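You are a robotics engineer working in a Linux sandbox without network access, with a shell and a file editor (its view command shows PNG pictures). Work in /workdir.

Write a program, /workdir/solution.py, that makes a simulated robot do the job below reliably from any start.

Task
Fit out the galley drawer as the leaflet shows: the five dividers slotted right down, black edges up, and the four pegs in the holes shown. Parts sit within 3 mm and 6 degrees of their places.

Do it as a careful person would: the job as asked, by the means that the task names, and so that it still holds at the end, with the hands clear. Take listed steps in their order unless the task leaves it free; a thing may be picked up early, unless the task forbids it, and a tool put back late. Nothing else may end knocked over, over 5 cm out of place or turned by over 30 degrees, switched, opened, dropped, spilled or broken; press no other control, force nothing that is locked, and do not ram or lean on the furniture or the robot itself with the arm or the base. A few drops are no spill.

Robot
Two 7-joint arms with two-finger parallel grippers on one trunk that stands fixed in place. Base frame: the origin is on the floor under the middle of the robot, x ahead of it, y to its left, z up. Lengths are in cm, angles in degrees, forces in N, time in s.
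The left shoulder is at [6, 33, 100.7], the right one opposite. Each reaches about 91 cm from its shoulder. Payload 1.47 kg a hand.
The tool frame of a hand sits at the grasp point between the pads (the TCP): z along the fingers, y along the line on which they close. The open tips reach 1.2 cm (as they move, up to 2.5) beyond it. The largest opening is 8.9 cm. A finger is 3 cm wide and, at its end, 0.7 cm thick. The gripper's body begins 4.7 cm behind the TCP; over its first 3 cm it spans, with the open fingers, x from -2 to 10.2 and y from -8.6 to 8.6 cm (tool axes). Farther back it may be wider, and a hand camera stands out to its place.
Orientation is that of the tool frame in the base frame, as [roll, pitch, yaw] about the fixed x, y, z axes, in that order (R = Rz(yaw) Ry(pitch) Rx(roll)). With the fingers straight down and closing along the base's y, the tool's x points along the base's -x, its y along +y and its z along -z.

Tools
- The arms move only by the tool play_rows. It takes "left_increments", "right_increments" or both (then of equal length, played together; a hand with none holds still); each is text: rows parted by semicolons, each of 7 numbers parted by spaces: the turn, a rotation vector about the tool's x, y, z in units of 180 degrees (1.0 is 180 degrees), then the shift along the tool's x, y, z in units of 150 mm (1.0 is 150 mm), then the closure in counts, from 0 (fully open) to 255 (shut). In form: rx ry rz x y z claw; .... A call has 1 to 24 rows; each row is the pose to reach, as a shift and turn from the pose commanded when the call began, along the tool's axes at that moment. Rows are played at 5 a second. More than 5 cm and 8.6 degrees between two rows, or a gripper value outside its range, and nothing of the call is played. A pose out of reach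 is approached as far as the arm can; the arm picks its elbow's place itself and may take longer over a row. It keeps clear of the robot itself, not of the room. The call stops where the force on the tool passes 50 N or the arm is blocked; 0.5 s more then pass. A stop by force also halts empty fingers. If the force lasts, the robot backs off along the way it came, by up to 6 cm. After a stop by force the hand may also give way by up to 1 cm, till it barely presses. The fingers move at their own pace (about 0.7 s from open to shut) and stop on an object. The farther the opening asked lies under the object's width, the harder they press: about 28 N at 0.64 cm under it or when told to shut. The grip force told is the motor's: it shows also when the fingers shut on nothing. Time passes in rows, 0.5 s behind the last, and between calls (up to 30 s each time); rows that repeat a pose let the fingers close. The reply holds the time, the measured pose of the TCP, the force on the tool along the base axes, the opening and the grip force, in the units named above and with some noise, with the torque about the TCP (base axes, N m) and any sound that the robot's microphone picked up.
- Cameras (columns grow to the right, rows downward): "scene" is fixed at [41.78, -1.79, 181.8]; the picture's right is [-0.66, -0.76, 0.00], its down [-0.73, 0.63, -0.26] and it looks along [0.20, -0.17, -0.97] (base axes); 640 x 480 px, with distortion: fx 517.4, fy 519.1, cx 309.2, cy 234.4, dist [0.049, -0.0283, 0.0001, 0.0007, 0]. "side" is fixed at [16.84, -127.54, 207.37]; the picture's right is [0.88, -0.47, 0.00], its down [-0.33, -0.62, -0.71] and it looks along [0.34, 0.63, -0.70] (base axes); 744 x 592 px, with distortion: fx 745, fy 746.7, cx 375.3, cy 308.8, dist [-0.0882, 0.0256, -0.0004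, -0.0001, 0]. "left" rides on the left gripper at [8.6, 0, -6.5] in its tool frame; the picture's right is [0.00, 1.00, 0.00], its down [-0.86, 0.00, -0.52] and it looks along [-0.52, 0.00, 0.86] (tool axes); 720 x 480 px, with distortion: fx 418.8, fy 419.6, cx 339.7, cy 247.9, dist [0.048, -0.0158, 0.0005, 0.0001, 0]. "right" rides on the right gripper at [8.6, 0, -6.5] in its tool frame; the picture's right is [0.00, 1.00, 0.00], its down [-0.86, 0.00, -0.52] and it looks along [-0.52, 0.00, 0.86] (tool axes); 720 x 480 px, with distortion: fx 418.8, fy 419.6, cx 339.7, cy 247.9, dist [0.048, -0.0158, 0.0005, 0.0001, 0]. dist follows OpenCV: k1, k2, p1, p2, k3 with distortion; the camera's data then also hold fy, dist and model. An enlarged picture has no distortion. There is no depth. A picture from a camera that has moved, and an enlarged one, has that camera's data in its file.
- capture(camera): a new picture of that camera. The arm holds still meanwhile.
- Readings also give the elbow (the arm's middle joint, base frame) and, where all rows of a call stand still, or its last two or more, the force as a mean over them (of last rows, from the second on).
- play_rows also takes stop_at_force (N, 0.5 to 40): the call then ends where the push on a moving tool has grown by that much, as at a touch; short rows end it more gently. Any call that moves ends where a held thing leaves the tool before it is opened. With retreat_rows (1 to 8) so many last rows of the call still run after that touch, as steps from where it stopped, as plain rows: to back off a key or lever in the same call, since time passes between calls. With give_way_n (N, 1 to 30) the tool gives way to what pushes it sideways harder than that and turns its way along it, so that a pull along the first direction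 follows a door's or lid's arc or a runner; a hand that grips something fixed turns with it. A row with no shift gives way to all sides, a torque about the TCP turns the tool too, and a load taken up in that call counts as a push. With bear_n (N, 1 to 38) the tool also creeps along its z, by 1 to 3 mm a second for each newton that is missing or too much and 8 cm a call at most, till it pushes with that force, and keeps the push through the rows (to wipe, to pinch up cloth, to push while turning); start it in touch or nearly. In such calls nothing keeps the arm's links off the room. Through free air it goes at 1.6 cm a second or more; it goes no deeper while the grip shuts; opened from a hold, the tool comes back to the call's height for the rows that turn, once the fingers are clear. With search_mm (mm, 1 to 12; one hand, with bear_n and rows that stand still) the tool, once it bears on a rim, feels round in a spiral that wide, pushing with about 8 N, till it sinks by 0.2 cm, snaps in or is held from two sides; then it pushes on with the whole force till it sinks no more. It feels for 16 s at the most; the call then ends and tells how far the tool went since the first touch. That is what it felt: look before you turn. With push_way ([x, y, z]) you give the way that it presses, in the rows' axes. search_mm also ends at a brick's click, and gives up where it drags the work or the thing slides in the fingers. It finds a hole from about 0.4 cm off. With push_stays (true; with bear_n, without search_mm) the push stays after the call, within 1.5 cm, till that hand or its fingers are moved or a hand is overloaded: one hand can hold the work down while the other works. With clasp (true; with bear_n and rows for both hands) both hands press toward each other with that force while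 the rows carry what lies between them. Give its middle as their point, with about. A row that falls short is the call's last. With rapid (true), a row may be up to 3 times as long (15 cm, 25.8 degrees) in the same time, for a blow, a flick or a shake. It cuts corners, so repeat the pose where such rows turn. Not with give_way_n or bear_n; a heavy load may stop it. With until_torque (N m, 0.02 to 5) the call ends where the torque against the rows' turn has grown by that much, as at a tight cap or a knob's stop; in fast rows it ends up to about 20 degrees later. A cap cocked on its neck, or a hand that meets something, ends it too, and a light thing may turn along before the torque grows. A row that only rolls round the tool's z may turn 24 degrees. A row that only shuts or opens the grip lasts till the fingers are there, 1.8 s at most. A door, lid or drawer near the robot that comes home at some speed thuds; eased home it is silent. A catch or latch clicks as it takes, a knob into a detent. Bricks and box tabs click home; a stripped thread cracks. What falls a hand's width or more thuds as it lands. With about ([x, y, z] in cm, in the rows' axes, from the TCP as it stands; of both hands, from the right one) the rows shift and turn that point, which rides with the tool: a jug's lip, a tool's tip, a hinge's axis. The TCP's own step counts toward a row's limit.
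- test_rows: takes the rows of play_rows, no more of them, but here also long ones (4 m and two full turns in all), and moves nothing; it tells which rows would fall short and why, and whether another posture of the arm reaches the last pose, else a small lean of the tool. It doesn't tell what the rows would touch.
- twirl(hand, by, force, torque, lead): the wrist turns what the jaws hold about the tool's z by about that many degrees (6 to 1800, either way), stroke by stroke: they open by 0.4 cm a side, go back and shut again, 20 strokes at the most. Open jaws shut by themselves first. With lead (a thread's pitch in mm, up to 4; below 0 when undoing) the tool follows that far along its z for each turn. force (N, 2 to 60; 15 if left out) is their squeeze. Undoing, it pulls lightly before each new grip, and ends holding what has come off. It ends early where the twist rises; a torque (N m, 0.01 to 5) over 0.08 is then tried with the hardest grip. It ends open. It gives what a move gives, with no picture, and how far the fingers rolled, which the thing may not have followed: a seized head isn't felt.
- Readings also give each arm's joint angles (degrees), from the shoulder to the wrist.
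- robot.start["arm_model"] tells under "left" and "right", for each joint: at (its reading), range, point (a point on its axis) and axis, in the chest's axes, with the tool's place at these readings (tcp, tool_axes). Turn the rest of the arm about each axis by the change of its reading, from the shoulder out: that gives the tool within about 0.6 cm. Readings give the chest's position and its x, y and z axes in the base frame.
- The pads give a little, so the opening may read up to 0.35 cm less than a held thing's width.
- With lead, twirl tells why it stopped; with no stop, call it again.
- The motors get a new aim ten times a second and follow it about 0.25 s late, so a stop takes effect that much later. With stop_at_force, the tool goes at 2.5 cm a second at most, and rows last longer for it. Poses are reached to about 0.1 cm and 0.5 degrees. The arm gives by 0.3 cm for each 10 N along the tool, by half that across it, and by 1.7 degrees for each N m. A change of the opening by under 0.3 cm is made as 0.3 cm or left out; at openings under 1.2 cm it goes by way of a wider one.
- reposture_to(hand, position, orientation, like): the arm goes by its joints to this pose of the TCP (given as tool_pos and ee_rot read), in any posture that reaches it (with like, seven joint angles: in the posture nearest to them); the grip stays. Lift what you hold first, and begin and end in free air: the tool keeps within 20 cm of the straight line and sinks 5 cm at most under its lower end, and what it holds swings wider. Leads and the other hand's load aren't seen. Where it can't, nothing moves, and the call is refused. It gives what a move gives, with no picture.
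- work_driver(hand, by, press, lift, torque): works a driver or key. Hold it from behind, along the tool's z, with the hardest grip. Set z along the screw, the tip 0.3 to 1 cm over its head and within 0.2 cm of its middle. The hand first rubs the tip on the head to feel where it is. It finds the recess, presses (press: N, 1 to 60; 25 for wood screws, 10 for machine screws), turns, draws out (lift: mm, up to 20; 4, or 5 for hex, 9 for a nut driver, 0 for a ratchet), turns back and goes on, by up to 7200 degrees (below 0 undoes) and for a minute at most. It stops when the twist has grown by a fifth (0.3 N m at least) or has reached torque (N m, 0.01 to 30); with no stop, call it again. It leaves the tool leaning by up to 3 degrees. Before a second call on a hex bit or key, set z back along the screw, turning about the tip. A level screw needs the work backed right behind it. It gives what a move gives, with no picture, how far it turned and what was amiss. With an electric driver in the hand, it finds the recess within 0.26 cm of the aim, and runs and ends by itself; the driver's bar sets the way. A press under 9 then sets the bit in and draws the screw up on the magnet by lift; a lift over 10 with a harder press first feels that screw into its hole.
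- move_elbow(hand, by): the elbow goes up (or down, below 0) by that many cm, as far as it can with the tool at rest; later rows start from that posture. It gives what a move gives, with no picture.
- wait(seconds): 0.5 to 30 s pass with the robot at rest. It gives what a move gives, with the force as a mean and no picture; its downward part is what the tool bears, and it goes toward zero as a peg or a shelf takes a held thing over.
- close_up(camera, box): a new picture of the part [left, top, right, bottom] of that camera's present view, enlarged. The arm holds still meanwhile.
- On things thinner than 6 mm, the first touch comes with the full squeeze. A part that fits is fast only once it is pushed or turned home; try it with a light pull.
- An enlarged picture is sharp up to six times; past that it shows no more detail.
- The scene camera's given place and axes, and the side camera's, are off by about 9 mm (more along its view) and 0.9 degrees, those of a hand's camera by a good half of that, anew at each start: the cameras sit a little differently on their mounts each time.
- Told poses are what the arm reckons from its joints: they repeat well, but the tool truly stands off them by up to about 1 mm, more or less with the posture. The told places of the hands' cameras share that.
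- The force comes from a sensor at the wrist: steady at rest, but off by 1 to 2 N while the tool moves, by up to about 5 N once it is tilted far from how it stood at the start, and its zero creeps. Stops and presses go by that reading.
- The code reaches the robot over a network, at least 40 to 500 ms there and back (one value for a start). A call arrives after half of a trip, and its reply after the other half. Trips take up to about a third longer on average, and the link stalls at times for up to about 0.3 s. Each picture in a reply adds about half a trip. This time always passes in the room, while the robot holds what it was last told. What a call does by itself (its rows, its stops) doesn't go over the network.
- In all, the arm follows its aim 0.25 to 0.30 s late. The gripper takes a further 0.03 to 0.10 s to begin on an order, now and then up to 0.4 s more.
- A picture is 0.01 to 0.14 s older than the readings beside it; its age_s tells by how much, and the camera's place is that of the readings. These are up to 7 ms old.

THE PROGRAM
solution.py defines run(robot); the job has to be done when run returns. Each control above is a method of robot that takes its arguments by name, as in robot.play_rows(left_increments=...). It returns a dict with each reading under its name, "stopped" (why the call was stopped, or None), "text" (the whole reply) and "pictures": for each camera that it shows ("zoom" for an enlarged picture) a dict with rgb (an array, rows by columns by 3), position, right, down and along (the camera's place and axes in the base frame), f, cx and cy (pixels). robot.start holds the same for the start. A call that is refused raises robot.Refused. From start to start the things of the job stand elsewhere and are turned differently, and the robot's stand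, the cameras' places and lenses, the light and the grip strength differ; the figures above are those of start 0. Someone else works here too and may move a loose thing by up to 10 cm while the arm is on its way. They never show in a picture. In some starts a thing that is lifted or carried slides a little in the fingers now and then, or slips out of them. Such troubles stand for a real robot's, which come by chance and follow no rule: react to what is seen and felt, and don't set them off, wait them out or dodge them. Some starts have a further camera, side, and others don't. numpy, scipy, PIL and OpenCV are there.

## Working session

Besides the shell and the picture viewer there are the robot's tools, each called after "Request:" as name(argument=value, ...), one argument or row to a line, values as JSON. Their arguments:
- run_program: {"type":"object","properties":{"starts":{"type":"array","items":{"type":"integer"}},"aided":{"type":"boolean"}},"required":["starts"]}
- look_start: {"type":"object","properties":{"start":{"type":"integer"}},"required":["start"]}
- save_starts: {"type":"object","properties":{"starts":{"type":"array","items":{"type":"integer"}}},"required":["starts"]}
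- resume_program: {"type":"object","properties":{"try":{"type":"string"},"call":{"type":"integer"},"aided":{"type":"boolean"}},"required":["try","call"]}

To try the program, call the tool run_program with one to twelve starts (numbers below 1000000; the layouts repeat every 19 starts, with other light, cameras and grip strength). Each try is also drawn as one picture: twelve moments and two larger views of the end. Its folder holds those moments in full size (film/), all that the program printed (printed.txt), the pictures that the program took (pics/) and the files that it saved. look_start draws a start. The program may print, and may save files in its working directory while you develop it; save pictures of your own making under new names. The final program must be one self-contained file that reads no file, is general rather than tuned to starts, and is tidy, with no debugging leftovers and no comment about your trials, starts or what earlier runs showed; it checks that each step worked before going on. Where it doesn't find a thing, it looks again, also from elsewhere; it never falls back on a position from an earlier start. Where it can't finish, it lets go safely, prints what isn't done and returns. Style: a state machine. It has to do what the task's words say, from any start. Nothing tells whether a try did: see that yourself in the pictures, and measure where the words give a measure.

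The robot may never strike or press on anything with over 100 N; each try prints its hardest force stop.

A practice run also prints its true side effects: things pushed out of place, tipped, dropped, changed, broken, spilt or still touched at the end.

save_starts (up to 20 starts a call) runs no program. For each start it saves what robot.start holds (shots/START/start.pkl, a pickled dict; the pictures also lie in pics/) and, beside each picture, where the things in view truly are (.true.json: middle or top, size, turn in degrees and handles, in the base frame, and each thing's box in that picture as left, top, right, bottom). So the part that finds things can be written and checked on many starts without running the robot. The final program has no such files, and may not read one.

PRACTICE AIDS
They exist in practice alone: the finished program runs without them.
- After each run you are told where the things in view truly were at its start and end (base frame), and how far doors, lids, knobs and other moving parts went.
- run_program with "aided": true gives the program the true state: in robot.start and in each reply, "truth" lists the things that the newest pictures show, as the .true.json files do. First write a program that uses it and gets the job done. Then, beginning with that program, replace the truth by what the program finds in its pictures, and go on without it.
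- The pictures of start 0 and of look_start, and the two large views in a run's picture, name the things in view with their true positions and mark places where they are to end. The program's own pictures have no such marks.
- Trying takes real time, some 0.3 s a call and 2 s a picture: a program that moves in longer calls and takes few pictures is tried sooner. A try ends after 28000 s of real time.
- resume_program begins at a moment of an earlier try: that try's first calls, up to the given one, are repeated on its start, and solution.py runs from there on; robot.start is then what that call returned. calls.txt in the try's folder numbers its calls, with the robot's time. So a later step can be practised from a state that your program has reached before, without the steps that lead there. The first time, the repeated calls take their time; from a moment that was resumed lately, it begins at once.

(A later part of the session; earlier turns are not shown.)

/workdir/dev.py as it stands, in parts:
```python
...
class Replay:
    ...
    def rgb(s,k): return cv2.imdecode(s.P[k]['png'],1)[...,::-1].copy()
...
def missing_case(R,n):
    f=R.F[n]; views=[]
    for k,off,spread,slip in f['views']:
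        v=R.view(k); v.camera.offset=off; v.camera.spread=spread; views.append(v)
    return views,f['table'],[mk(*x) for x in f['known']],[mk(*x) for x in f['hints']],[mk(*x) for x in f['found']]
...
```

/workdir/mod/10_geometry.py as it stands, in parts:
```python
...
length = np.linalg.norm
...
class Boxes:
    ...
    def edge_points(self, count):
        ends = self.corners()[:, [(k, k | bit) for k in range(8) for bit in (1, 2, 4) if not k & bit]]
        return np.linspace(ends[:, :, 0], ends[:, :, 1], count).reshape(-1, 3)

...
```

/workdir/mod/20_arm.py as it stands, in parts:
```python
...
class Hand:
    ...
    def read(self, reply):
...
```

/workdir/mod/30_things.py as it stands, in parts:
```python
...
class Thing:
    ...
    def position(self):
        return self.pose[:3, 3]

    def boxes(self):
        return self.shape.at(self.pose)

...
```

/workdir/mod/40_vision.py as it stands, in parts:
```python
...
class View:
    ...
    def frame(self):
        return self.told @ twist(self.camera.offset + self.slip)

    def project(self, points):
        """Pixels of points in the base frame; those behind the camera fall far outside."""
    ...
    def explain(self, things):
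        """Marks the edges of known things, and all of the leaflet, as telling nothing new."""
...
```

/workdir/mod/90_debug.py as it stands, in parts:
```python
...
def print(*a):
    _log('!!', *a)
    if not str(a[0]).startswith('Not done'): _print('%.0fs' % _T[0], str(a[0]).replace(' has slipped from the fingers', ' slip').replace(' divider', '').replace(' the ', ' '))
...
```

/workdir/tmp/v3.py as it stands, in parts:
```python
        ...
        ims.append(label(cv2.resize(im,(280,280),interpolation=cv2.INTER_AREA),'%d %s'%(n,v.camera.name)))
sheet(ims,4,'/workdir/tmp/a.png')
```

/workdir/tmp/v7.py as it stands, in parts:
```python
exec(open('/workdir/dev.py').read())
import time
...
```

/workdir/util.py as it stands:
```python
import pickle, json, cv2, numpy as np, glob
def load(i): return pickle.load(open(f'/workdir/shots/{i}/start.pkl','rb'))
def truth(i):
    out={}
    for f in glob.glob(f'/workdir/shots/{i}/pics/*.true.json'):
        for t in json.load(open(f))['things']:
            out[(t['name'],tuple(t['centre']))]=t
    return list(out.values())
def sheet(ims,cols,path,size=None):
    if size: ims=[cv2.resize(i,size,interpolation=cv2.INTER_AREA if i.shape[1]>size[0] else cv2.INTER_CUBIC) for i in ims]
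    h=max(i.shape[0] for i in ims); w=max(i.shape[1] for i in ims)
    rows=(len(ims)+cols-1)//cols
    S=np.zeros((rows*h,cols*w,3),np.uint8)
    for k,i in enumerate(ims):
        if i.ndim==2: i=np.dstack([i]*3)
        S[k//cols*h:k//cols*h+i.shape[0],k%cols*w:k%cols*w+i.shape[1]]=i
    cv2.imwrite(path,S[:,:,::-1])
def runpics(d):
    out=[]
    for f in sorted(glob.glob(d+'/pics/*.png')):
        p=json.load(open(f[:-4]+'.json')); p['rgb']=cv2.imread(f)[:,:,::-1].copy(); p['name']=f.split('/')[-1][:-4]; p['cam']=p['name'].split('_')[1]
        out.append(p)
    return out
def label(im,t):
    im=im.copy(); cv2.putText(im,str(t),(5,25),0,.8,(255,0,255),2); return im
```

Request:
run_program(
  starts=[40,51,52,53,54,55,56,57],
)

```text
start 40: the program ran to its end; ended at 3059 s after 1410 calls; force stops 2, the hardest at 50 N; side effects: none; picture: runs/021_start40/film.png
truly, at the start (base frame, cm): galley drawer middle [72.3, 9.8, 77.9], turned -87.0 degrees; cross divider middle [66.6, 47.6, 76.9], turned 5.0 degrees; cross divider middle [67.1, 42.6, 76.9], turned 5.0 degrees; cross divider middle [67.5, 37.7, 76.9], turned 5.0 degrees; comb divider middle [72.0, -13.0, 76.9], turned 0.0 degrees; comb divider middle [72.0, -18.0, 76.9], turned 0.0 degrees; bowl peg middle [60.6, -30.1, 77.5], turned -108.0 degrees; bowl peg middle [72.1, -33.0, 77.5], turned -38.0 degrees; bowl peg middle [75.0, -24.3, 78.3], turned -90.0 degrees; bowl peg middle [88.3, -25.1, 75.0], turned -92.0 degrees; parts board middle [72.0, -18.5, 74.9], turned -90.0 degrees
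truly, at the end (base frame, cm): galley drawer middle [60.2, 9.5, 77.9], turned -91.0 degrees; cross divider middle [61.2, 5.5, 78.1], turned -1.0 degrees; cross divider middle [61.3, 11.5, 78.1], turned -1.0 degrees; cross divider middle [71.4, -10.6, 74.3], turned 6.0 degrees; comb divider middle [67.1, 42.6, 78.3], turned 0.0 degrees; comb divider middle [76.0, 33.0, 76.5], turned 0.0 degrees; bowl peg middle [65.6, 22.9, 78.1], turned -154.0 degrees; bowl peg middle [65.4, 15.9, 78.1], turned 24.0 degrees; bowl peg middle [57.6, 23.1, 78.1], turned -59.0 degrees; bowl peg middle [88.4, -25.1, 75.0], turned -91.0 degrees; parts board middle [67.1, 42.6, 74.9], turned -85.0 degrees
767s carry: peg slip
967s pick: comb slip
1572s pick: peg slip
1849s carry: cross slip
2561s pick: right hand did not get hold of cross
2617s pick: cross is not where it was
2688s pick: right hand did not get hold of cross
2770s pick: right hand did not get hold of cross
2826s pick: cross is not where it was
2992s choose: no cross can be brought to its place
GIVE UP [('cro', [71.4, -22.1, 74.9], 102)]
END t=3058 cpu=789 setbacks=17 open=4

start 51: the program ran to its end; ended at 2669 s after 1476 calls; force stops 0; side effects: none; picture: runs/021_start51/film.png
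truly, at the start (base frame, cm): galley drawer middle [70.9, 1.0, 77.9], turned -81.0 degrees; cross divider middle [72.4, 39.7, 76.9], turned -20.0 degrees; cross divider middle [70.7, 35.0, 76.9], turned -20.0 degrees; cross divider middle [69.0, 30.3, 76.9], turned -20.0 degrees; comb divider middle [72.0, -23.0, 76.9], turned 0.0 degrees; comb divider middle [72.0, -28.0, 76.9], turned 0.0 degrees; bowl peg middle [60.3, -41.3, 77.5], turned -133.0 degrees; bowl peg middle [58.0, -36.2, 77.5], turned 133.0 degrees; bowl peg middle [68.9, -38.3, 77.5], turned -10.0 degrees; bowl peg middle [88.0, -39.7, 77.5], turned 148.0 degrees
truly, at the end (base frame, cm): galley drawer middle [69.4, 0.9, 77.9], turned -82.0 degrees; cross divider middle [70.3, 3.0, 78.1], turned 8.0 degrees; cross divider middle [71.1, -2.9, 78.1], turned 8.0 degrees; cross divider middle [71.9, -8.9, 78.1], turned 8.0 degrees; comb divider middle [74.9, -4.8, 78.1], turned -82.0 degrees; comb divider middle [67.8, -5.8, 78.1], turned -82.0 degrees; bowl peg middle [73.5, 8.0, 78.1], turned 148.0 degrees; bowl peg middle [72.5, 15.0, 78.1], turned 153.0 degrees; bowl peg middle [64.6, 13.8, 78.1], turned -73.0 degrees; bowl peg middle [65.6, 6.9, 78.1], turned -61.0 degrees; parts board middle [70.7, 35.0, 74.9], turned -110.0 degrees
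556s carry: peg slip
751s carry: peg slip
874s carry: peg slip
1124s carry: peg slip
1248s pick: right hand did not get hold of peg
1300s pick: right hand did not get hold of peg
1352s pick: right hand did not get hold of peg
1405s pick: right hand did not get hold of peg
1459s pick: right hand did not get hold of peg
2350s carry: peg slip
2461s pick: peg slip
END t=2668 cpu=492 setbacks=14 open=0

start 52: the program ran to its end; ended at 1667 s after 1009 calls; force stops 0; side effects: none; picture: runs/021_start52/film.png
truly, at the start (base frame, cm): galley drawer middle [72.1, 1.2, 77.9], turned -90.0 degrees; cross divider middle [68.7, 36.3, 76.9], turned 0.0 degrees; cross divider middle [68.8, 31.3, 76.9], turned 0.0 degrees; cross divider middle [68.8, 26.3, 76.9], turned 0.0 degrees; comb divider middle [72.8, -21.9, 76.9], turned -2.0 degrees; comb divider middle [72.6, -26.9, 76.9], turned -2.0 degrees; bowl peg middle [53.7, -27.1, 77.5], turned -145.0 degrees; bowl peg middle [57.0, -40.9, 77.5], turned -91.0 degrees; bowl peg middle [74.2, -46.7, 77.5], turned 14.0 degrees; bowl peg middle [91.5, -37.3, 77.5], turned -1.0 degrees
truly, at the end (base frame, cm): galley drawer middle [70.6, 0.9, 77.9], turned -90.0 degrees; cross divider middle [71.7, 2.9, 78.1], turned 0.0 degrees; cross divider middle [71.7, -9.1, 78.1], turned 0.0 degrees; cross divider middle [71.7, -3.1, 78.1], turned 0.0 degrees; comb divider middle [68.1, -5.5, 78.1], turned -90.0 degrees; comb divider middle [75.3, -5.5, 78.1], turned -90.0 degrees; bowl peg middle [75.7, 14.4, 78.1], turned -124.0 degrees; bowl peg middle [75.6, 7.4, 78.1], turned -3.0 degrees; bowl peg middle [67.7, 14.4, 78.1], turned -100.0 degrees; bowl peg middle [67.6, 7.4, 78.1], turned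 104.0 degrees; parts board middle [68.8, 31.3, 74.9], turned -90.0 degrees
484s carry: peg slip
763s carry: peg slip
END t=1667 cpu=352 setbacks=5 open=0

start 53: the program ran to its end; ended at 872 s after 585 calls; force stops 0; side effects: none; picture: runs/021_start53/film.png
truly, at the start (base frame, cm): galley drawer middle [70.1, 1.6, 77.9], turned -91.0 degrees; cross divider middle [73.4, 37.4, 76.9], turned -8.0 degrees; cross divider middle [72.7, 32.4, 76.9], turned -8.0 degrees; cross divider middle [72.0, 27.5, 76.9], turned -8.0 degrees; comb divider middle [66.0, -22.3, 76.9], turned 3.0 degrees; comb divider middle [66.3, -27.3, 76.9], turned 3.0 degrees; bowl peg middle [66.2, -42.4, 77.5], turned 142.0 degrees; bowl peg middle [78.9, -39.9, 77.5], turned 150.0 degrees; bowl peg middle [69.6, -33.5, 78.3], turned -87.0 degrees; bowl peg middle [83.1, -23.3, 77.5], turned -13.0 degrees; parts board middle [66.3, -27.8, 74.9], turned -87.0 degrees
truly, at the end (base frame, cm): galley drawer middle [68.6, 1.8, 77.9], turned -91.0 degrees; cross divider middle [69.6, 3.9, 78.1], turned -1.0 degrees; cross divider middle [69.5, -8.1, 78.1], turned -1.0 degrees; cross divider middle [69.6, -2.1, 78.1], turned -1.0 degrees; comb divider middle [73.2, -4.5, 78.1], turned -90.0 degrees; comb divider middle [66.0, -4.5, 78.1], turned -91.0 degrees; bowl peg middle [73.7, 15.3, 78.1], turned -113.0 degrees; bowl peg middle [65.8, 15.4, 78.1], turned -122.0 degrees; bowl peg middle [73.7, 8.3, 78.1], turned -10.0 degrees; bowl peg middle [65.7, 8.3, 78.1], turned 122.0 degrees; parts board middle [66.3, -27.8, 74.9], turned -87.0 degrees
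639s carry: peg slip
END t=872 cpu=135 setbacks=1 open=0

start 54: the program ran to its end; ended at 672 s after 441 calls; force stops 0; side effects: none; picture: runs/021_start54/film.png
truly, at the start (base frame, cm): galley drawer middle [68.1, -7.8, 77.9], turned -93.0 degrees; cross divider middle [73.1, 29.3, 76.9], turned 19.0 degrees; cross divider middle [74.8, 24.6, 76.9], turned 19.0 degrees; cross divider middle [76.5, 19.9, 76.9], turned 19.0 degrees; comb divider middle [71.0, -31.8, 76.9], turned 0.0 degrees; comb divider middle [71.1, -36.8, 76.9], turned 0.0 degrees; bowl peg middle [57.3, -52.7, 77.5], turned -171.0 degrees; bowl peg middle [56.9, -48.1, 77.5], turned -91.0 degrees; bowl peg middle [62.3, -52.3, 77.5], turned -108.0 degrees; bowl peg middle [78.4, -48.8, 77.5], turned -90.0 degrees
truly, at the end (base frame, cm): galley drawer middle [68.1, -7.7, 77.9], turned -93.0 degrees; cross divider middle [68.7, -17.7, 78.1], turned -3.0 degrees; cross divider middle [69.0, -11.8, 78.1], turned -3.0 degrees; cross divider middle [69.4, -5.8, 78.1], turned -3.0 degrees; comb divider middle [72.5, -14.4, 78.1], turned -93.0 degrees; comb divider middle [65.3, -14.0, 78.1], turned -93.0 degrees; bowl peg middle [65.5, -1.0, 78.1], turned -84.0 degrees; bowl peg middle [66.0, 6.0, 78.1], turned 55.0 degrees; bowl peg middle [73.6, -1.5, 78.1], turned -36.0 degrees; bowl peg middle [73.9, 5.5, 78.1], turned 12.0 degrees; parts board middle [71.1, -37.3, 74.9], turned -90.0 degrees
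END t=672 cpu=92 setbacks=0 open=0

start 55: the program ran to its end; ended at 1192 s after 681 calls; force stops 0; side effects: none; picture: runs/021_start55/film.png
truly, at the start (base frame, cm): galley drawer middle [68.9, 6.7, 77.9], turned -90.0 degrees; cross divider middle [69.3, 44.7, 76.9], turned -11.0 degrees; cross divider middle [68.4, 39.8, 76.9], turned -11.0 degrees; cross divider middle [67.4, 34.9, 76.9], turned -11.0 degrees; comb divider middle [76.9, -16.6, 76.9], turned -5.0 degrees; comb divider middle [76.4, -21.6, 76.9], turned -5.0 degrees; bowl peg middle [70.2, -36.5, 77.5], turned -97.0 degrees; bowl peg middle [56.9, -30.8, 77.5], turned -23.0 degrees; bowl peg middle [75.2, -30.7, 78.2], turned 53.0 degrees; bowl peg middle [79.5, -36.0, 77.5], turned -23.0 degrees; parts board middle [76.4, -22.1, 74.9], turned -95.0 degrees
truly, at the end (base frame, cm): galley drawer middle [67.6, 4.9, 77.9], turned -93.0 degrees; cross divider middle [68.9, 6.8, 78.1], turned -3.0 degrees; cross divider middle [68.6, 0.8, 78.1], turned -3.0 degrees; cross divider middle [68.2, -5.1, 78.1], turned -3.0 degrees; comb divider middle [64.9, -1.3, 78.1], turned -93.0 degrees; comb divider middle [72.0, -1.7, 78.1], turned -93.0 degrees; bowl peg middle [73.0, 11.1, 78.1], turned -24.0 degrees; bowl peg middle [73.3, 18.1, 78.1], turned 56.0 degrees; bowl peg middle [65.0, 11.5, 78.1], turned -39.0 degrees; bowl peg middle [65.3, 18.5, 78.1], turned 64.0 degrees; parts board middle [68.4, 39.8, 74.9], turned -101.0 degrees
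670s pick: peg is not where it was
833s carry: no clear way for left arm
833s carry: no clear way for left arm
833s carry: no clear way for left arm
844s set_down: hand caught on something as it drew back
978s pick: peg slip
END t=1191 cpu=164 setbacks=7 open=0

start 56: the program ran to its end; ended at 1089 s after 701 calls; force stops 0; side effects: none; picture: runs/021_start56/film.png
truly, at the start (base frame, cm): galley drawer middle [70.8, -5.0, 77.9], turned -89.0 degrees; cross divider middle [78.4, 30.9, 76.9], turned -12.0 degrees; cross divider middle [77.4, 26.0, 76.9], turned -12.0 degrees; cross divider middle [76.4, 21.1, 76.9], turned -12.0 degrees; comb divider middle [71.3, -27.9, 76.9], turned 1.0 degrees; comb divider middle [71.4, -32.9, 76.9], turned 1.0 degrees; bowl peg middle [56.9, -46.3, 77.5], turned -86.0 degrees; bowl peg middle [60.3, -51.8, 77.5], turned -12.0 degrees; bowl peg middle [65.0, -50.6, 77.5], turned -141.0 degrees; bowl peg middle [87.1, -47.3, 77.5], turned 11.0 degrees; parts board middle [71.4, -33.4, 74.9], turned -89.0 degrees
truly, at the end (base frame, cm): galley drawer middle [69.4, -5.2, 77.9], turned -89.0 degrees; cross divider middle [70.5, -9.1, 78.1], turned 1.0 degrees; cross divider middle [70.5, -3.1, 78.1], turned 1.0 degrees; cross divider middle [70.6, -15.1, 78.1], turned 1.0 degrees; comb divider middle [67.0, -11.5, 78.1], turned -90.0 degrees; comb divider middle [74.1, -11.5, 78.1], turned -89.0 degrees; bowl peg middle [66.4, 1.3, 78.1], turned 19.0 degrees; bowl peg middle [74.3, 8.4, 78.1], turned 94.0 degrees; bowl peg middle [66.3, 8.3, 78.1], turned -135.0 degrees; bowl peg middle [74.4, 1.4, 78.1], turned 102.0 degrees
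494s carry: peg slip
723s carry: peg slip
END t=1089 cpu=152 setbacks=2 open=0

start 57: the program ran to its end; ended at 1610 s after 864 calls; force stops 0; side effects: none; picture: runs/021_start57/film.png
truly, at the start (base frame, cm): galley drawer middle [70.3, -9.8, 77.9], turned -91.0 degrees; cross divider middle [74.7, 25.1, 76.9], turned 0.0 degrees; cross divider middle [74.6, 20.1, 76.9], turned 0.0 degrees; cross divider middle [74.6, 15.1, 76.9], turned 0.0 degrees; comb divider middle [72.0, -33.0, 76.9], turned 0.0 degrees; comb divider middle [72.0, -38.0, 76.9], turned 0.0 degrees; bowl peg middle [62.9, -52.7, 77.5], turned 5.0 degrees; bowl peg middle [73.6, -49.1, 77.5], turned -3.0 degrees; bowl peg middle [74.9, -54.4, 77.5], turned 72.0 degrees; bowl peg middle [89.7, -42.7, 77.5], turned 134.0 degrees; parts board middle [72.0, -38.5, 74.9], turned -90.0 degrees; parts board middle [74.6, 20.1, 74.9], turned -90.0 degrees
truly, at the end (base frame, cm): galley drawer middle [65.6, -5.8, 77.9], turned -97.0 degrees; cross divider middle [66.3, -9.9, 78.1], turned -7.0 degrees; cross divider middle [67.0, -3.9, 78.1], turned -7.0 degrees; cross divider middle [65.5, -15.8, 78.1], turned -7.0 degrees; comb divider middle [69.5, -12.6, 78.1], turned -97.0 degrees; comb divider middle [62.4, -11.8, 78.1], turned -97.0 degrees; bowl peg middle [72.2, 7.0, 78.1], turned 114.0 degrees; bowl peg middle [71.4, 0.1, 78.1], turned 126.0 degrees; bowl peg middle [73.0, -14.1, 76.6], turned 58.0 degrees; bowl peg middle [64.3, 8.0, 78.1], turned -143.0 degrees
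570s carry: peg slip
747s carry: peg slip
905s carry: peg slip
1315s choose: no peg can be brought to its place
GIVE UP []
END t=1610 cpu=553 setbacks=8 open=1
```

```bash
cd /workdir; export G='STATE (pick|hand_over|set_down|move|drag)|missing|!!|STOP.*(50|blocked|passed)'; ./st 21 40 760 3100 | cut -c1-175
```

```text
 767.3 !! carry: the peg has slipped from the fingers
 857.4 missing#64 34s v120-134 peg[88.4 -25.2 74.9] t90 519/632/10
 919.1 missing#67 35s v120-140 peg[88.4 -25.1 74.9] t90 765/926/15 peg[66.2 -3.3 76.5] t90 473/509/16
 919.1 STATE pick left None cost 1.6 tool [0. 0. 2.68] [0. -0. -1.] W0.6+1.4 [62.5 3.4 78.] t0
 966.8 !! pick: the comb has slipped from the fingers
1066.1 missing#71 17s v144-158 com[62.4 3.4 77.9] t1 383/516/14 peg[88.4 -25.2 74.9] t90 425/519/8 peg[66.3 -3.3 76.4] t90 318/331/12
1066.1 STATE pick left None cost 2.7 tool [0.81 0. 2.56] [0.31 -0. -0.95] W0.6+1.4 [69.6 3.8 78.] t0
1119.7 STATE set_down
1220.5 missing#75 13s v162-176 com[67.2 42.6 78.1] t1 589/609/11 peg[88.4 -25.2 74.9] t90 242/300/4 peg[66.4 -3.4 76.4] t90 111/112/4
1220.5 STATE pick left None cost 1.6 tool [0. 0. 2.68] [0. -0. -1.] W0.6+1.4 [62.4 3.4 78.] t0
1272.1 STATE set_down
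1373.7 missing#79 14s v180-194 com[76.1 33. 76.2] t1 697/814/13 com[67.1 42.6 78.1] t1 581/611/11 peg[88.4 -25.2 74.9] t90 231/300/4 peg[66.3 -3.4 76.5] t90 146/163/5
1373.7 STATE pick right None cost 1.0 tool [1.59 0. 2.56] [-0.31 -0. -0.95] W0.6+1.4 [66.2 0. 78.] t0
1425.9 STATE set_down
1529.2 missing#83 20s v198-212 cro[72.2 -18.7 78.2] t4 736/787/13 com[76.1 33. 76.2] t1 297/362/5 com[67.2 42.6 78.1] t1 162/165/3 peg[65.9 -3. 76.5] t90 706/768/13 peg[88.4 -
1529.2 STATE pick right peg at (-13.5, -4) cost 17.0 tool [-2.18 0. 2.96] [0.97 -0. 0.26] W2.0+1.4 GRAZE [65.9 -3. 76.5] t90
1572.0 !! pick: the peg has slipped from the fingers
1668.9 missing#87 24s v216-230 cro[72.2 -18.7 78.2] t4 769/840/13 com[76.1 33. 76.3] t2 281/345/6 com[67.2 42.6 78.1] t1 204/210/4 peg[68.1 -3. 76.5] t90 783/856/14 peg[88.4 -
1668.9 STATE pick left peg at (-13.5, -4) cost 17.0 tool [-1.96 0. 2.4] [1. -0. -0.] W2.0+1.4 GRAZE [68.1 -3. 76.5] t90
1721.4 STATE hand_over
1754.3 STATE hand_over
1828.7 STATE pick right cross at (10, 0) cost 1.3 tool [0.65 0. 2.5] [-0.53 -0. -0.85] W0.6+1.4 [72.2 -18.7 78.2] t4
1849.3 !! carry: the cross has slipped from the fingers
1943.0 missing#106 32s v257-271 com[76.2 32.9 76.3] t2 277/320/6 com[67.2 42.6 78.] t1 163/165/3 peg[88.4 -25.2 74.9] t91 716/859/12 cro[69.6 -8.7 76.3] t29 621/687/11
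1943.0 STATE drag right [6. 0.24] cost -10.6 tool [7.87 1.2 2.45] [-0. 0. -1.] W0.0+0.0 GRAZE [69.6 -8.7 76.3] t29
2084.3 missing#110 34s v275-289 com[76.1 33. 76.3] t1 319/383/6 com[67.2 42.6 78.] t1 163/167/3 peg[88.4 -25.2 74.9] t91 708/865/12 cro[71.4 -9. 76.2] t35 519/597/12
2084.3 STATE drag right [6. 0.09] cost -10.5 tool [-7.87 -1.2 2.46] [0. -0. -1.] W0.0+0.0 GRAZE [71.4 -9. 76.2] t35
2225.7 missing#114 35s v293-307 com[76.1 33. 76.3] t1 311/377/6 com[67.2 42.5 78.1] t2 163/165/3 peg[88.4 -25.2 74.9] t90 702/869/12 cro[72.4 -9.1 75.8] t54 377/457/13
2225.7 STATE move_drawer left [-3. 0.] cost 3.5 tool [-5. -12.15 6.49] [0. -0. -1.] W2.7+1.4 [65.7 10. 73.9] t0
2365.3 missing#119 18s v313-327 cro[72.4 -8.9 75.3] t67 391/505/14 com[76.1 33. 76.3] t2 290/328/6 com[67.2 42.6 78.] t1 165/168/3 peg[88.4 -25.2 74.9] t90 678/871/12
2365.3 STATE drag right [-4.02 -4.46] cost -12.4 tool [-7.71 -0. 2.85] [-0.57 0. -0.82] W0.0+0.0 GRAZE [72.4 -8.9 75.3] t67
2506.7 missing#124 36s v331-345 com[76.1 33. 76.3] t2 291/329/6 com[67.2 42.6 78.] t1 161/163/3 peg[88.4 -25.2 74.9] t90 674/854/12 cro[71.6 -18.3 75.9] t91 677/1019/13
2506.7 STATE pick right cross at (10, 0) cost 8.4 tool [6. 1.82 -0.] [0. -1. 0.] W5.0+1.4 GRAZE [71.6 -18.3 75.9] t91
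2555.5 STOP play_rows stopped in row 1 (right hand): the force on the tool passed its limit at 50 N (the readings are from after the stop); the commanded pose is now the measu
2561.1 !! pick: the right hand did not get hold of the cross
2593.7 missing#129 14s v349-353 com[76.1 32.9 76.3] t3 196/224/3 com[67.2 42.5 78.] t2 160/165/3 peg[88.5 -25.2 74.9] t91 221/300/4 cro[71.8 -19.1 76.] t92 169/254/4
2593.7 STATE pick right cross at (10, 0) cost 8.1 tool [6. 1.82 -0.] [0. -1. 0.] W5.0+1.4 GRAZE [71.8 -19.1 76.] t92
2617.4 !! pick: the cross is not where it was
2651.9 missing#134 12s v357-361 com[67.1 42.6 78.1] t1 178/184/3 com[76.1 32.9 76.3] t4 160/196/3 peg[88.5 -25.2 74.9] t91 223/300/4 cro[71.8 -19.4 76.] t91 155/241/3
2651.9 STATE pick right cross at (10, 0) cost 8.1 tool [-6. -1.82 0.] [0. 1. -0.] W5.0+1.4 GRAZE [71.8 -19.4 76.] t91
2683.1 STOP play_rows stopped in row 1 (right hand): the force on the tool passed its limit at 50 N (the readings are from after the stop); the commanded pose is now the measu
2687.9 !! pick: the right hand did not get hold of the cross
2721.7 missing#138 14s v365-369 com[67.2 42.5 78.] t2 159/163/3 com[76.1 32.9 76.3] t2 188/224/3 peg[88.5 -25.2 74.9] t90 218/300/4 cro[71.9 -19.4 75.6] t105 136/189/3
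2721.7 STATE drag right [1.35 -8.9] cost -10.0 tool [-1.2 0. 2.44] [0. -0. -1.] W0.0+0.0 GRAZE [71.9 -19.4 75.6] t105
2745.8 STATE pick right cross at (10, 0) cost 9.2 tool [6. 1.82 -0.] [0. -1. 0.] W5.0+1.4 GRAZE [71.9 -19.1 75.7] t91
2770.0 !! pick: the right hand did not get hold of the cross
2803.9 missing#143 12s v376-380 com[76.1 32.8 76.3] t5 180/196/3 com[67.2 42.6 78.] t2 163/165/3 peg[88.6 -25.2 74.9] t90 220/300/4 cro[71.9 -19.4 76.1] t92 176/259/4
2803.9 STATE pick right cross at (10, 0) cost 8.1 tool [-6. -1.82 0.] [0. 1. -0.] W5.0+1.4 GRAZE [71.9 -19.4 76.1] t92
2826.0 !! pick: the cross is not where it was
2861.3 missing#148 13s v384-388 com[67.1 42.6 78.1] t1 180/186/3 com[76.1 32.9 76.4] t3 184/224/3 peg[88.6 -25.2 75.] t91 214/300/4 cro[72. -19.4 75.1] t109 108/117/4
2861.3 STATE drag right [1.44 -8.88] cost -10.4 tool [-1.2 0. 2.44] [0. -0. -1.] W0.0+0.0 GRAZE [72. -19.4 75.1] t109
2992.1 missing#152 28s v392-406 com[76.1 33. 76.3] t2 216/253/4 com[67.1 42.5 78.1] t1 179/185/3 peg[88.6 -25.2 74.9] t91 680/877/12 cro[71.5 -22.1 75.] t102 276/316/12
2992.1 !! choose: no cross can be brought to its place
3045.9 missing#155 6s v407-411 com[76.1 32.9 76.3] t3 198/224/3 com[67.2 42.6 78.1] t2 160/164/3 cro[71.4 -22.1 74.9] t102 99/108/4 peg[88.6 -25.2 74.9] t91 231/300/4
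3058.4 !! Not done: cross at (10, 0)
3058.4 !! Not done: comb at (6.38, 3.6)
3058.4 !! Not done: comb at (6.38, -3.6)
3058.4 !! Not done: peg at (-6.5, -4)
```

```bash
cd /workdir && cat > tmp/v4.py <<'E'
exec(open('/workdir/dev.py').read())
R=Replay(21,40); views,table,known,hints,found=missing_case(R,124); c=np.array((71.4,-14,75.0))
print([(type(t).__name__,t.position.round(1)) for t in known if type(t) is Board],[(type(t).__name__,t.position.round(1)) for t in hints if type(t) is Cross])
ims=[]
for v in views:
    v.explain(known)
    if v.index in (332,333,336,338,340,342):
        im=R.rgb(v.index); im[v.explained>0]=im[v.explained>0]//2+np.uint8([0,100,0])
        for p in found:
            if type(p) is Cross:
                for u in v.project(p.boxes().edge_points(40)): cv2.circle(im,tuple(u.round().astype(int).tolist()),0,(0,255,255),-1)
        u=v.project(c[None])[0].astype(int); r=int(v.focal[0]*17/length(v.frame[:3,3]-c))
        im=cv2.copyMakeBorder(im,2000,2000,2000,2000,0)[2000+u[1]-r:2000+u[1]+r,2000+u[0]-r:2000+u[0]+r]
        ims.append(label(cv2.resize(im,(400,400),interpolation=cv2.INTER_AREA),'%d %s'%(v.index,v.camera.name)))
sheet(ims,3,'/workdir/tmp/a.png')
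E
python tmp/v4.py
```

```text
[('Board', array([67.1, 42.7, 73.9])), ('Board', array([ 72.1, -15.5,  73.9]))] [('Cross', array([ 68.4, -13.4,  75.2])), ('Cross', array([61.1, -0.5, 78. ]))]
```

View /workdir/tmp/a.png

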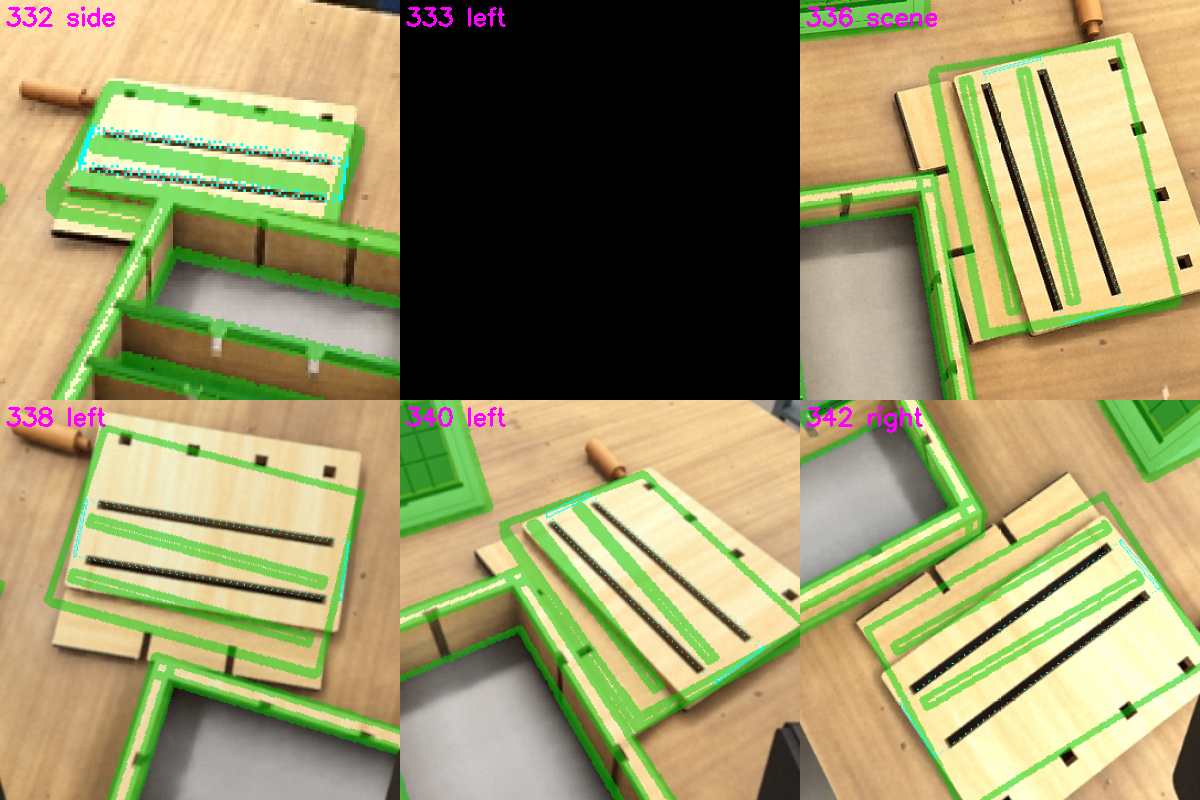

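```bash
cd /workdir && ls && wc -l mod/*.py && cat build.sh && cp -r mod mod_bak5
```

```text
build.sh
dev.py
ed.py
lg
mod
mod_bak1
mod_bak2
mod_bak3
mod_bak4
pics
runs
shots
solution.py
src
st
start0
tmp
util.py
   182 mod/10_geometry.py
   240 mod/20_arm.py
   337 mod/30_things.py
   468 mod/40_vision.py
   639 mod/50_planner.py
   604 mod/60_job.py
    84 mod/90_debug.py
  2554 total
#!/bin/bash
cd /workdir
if [ "$1" = final ]; then cat mod/[0-8]*.py > solution.py; else cat mod/[0-8]*.py mod/90_debug.py $1 > solution.py; fi
python -c "import ast;ast.parse(open('solution.py').read())" && wc -l solution.py
```

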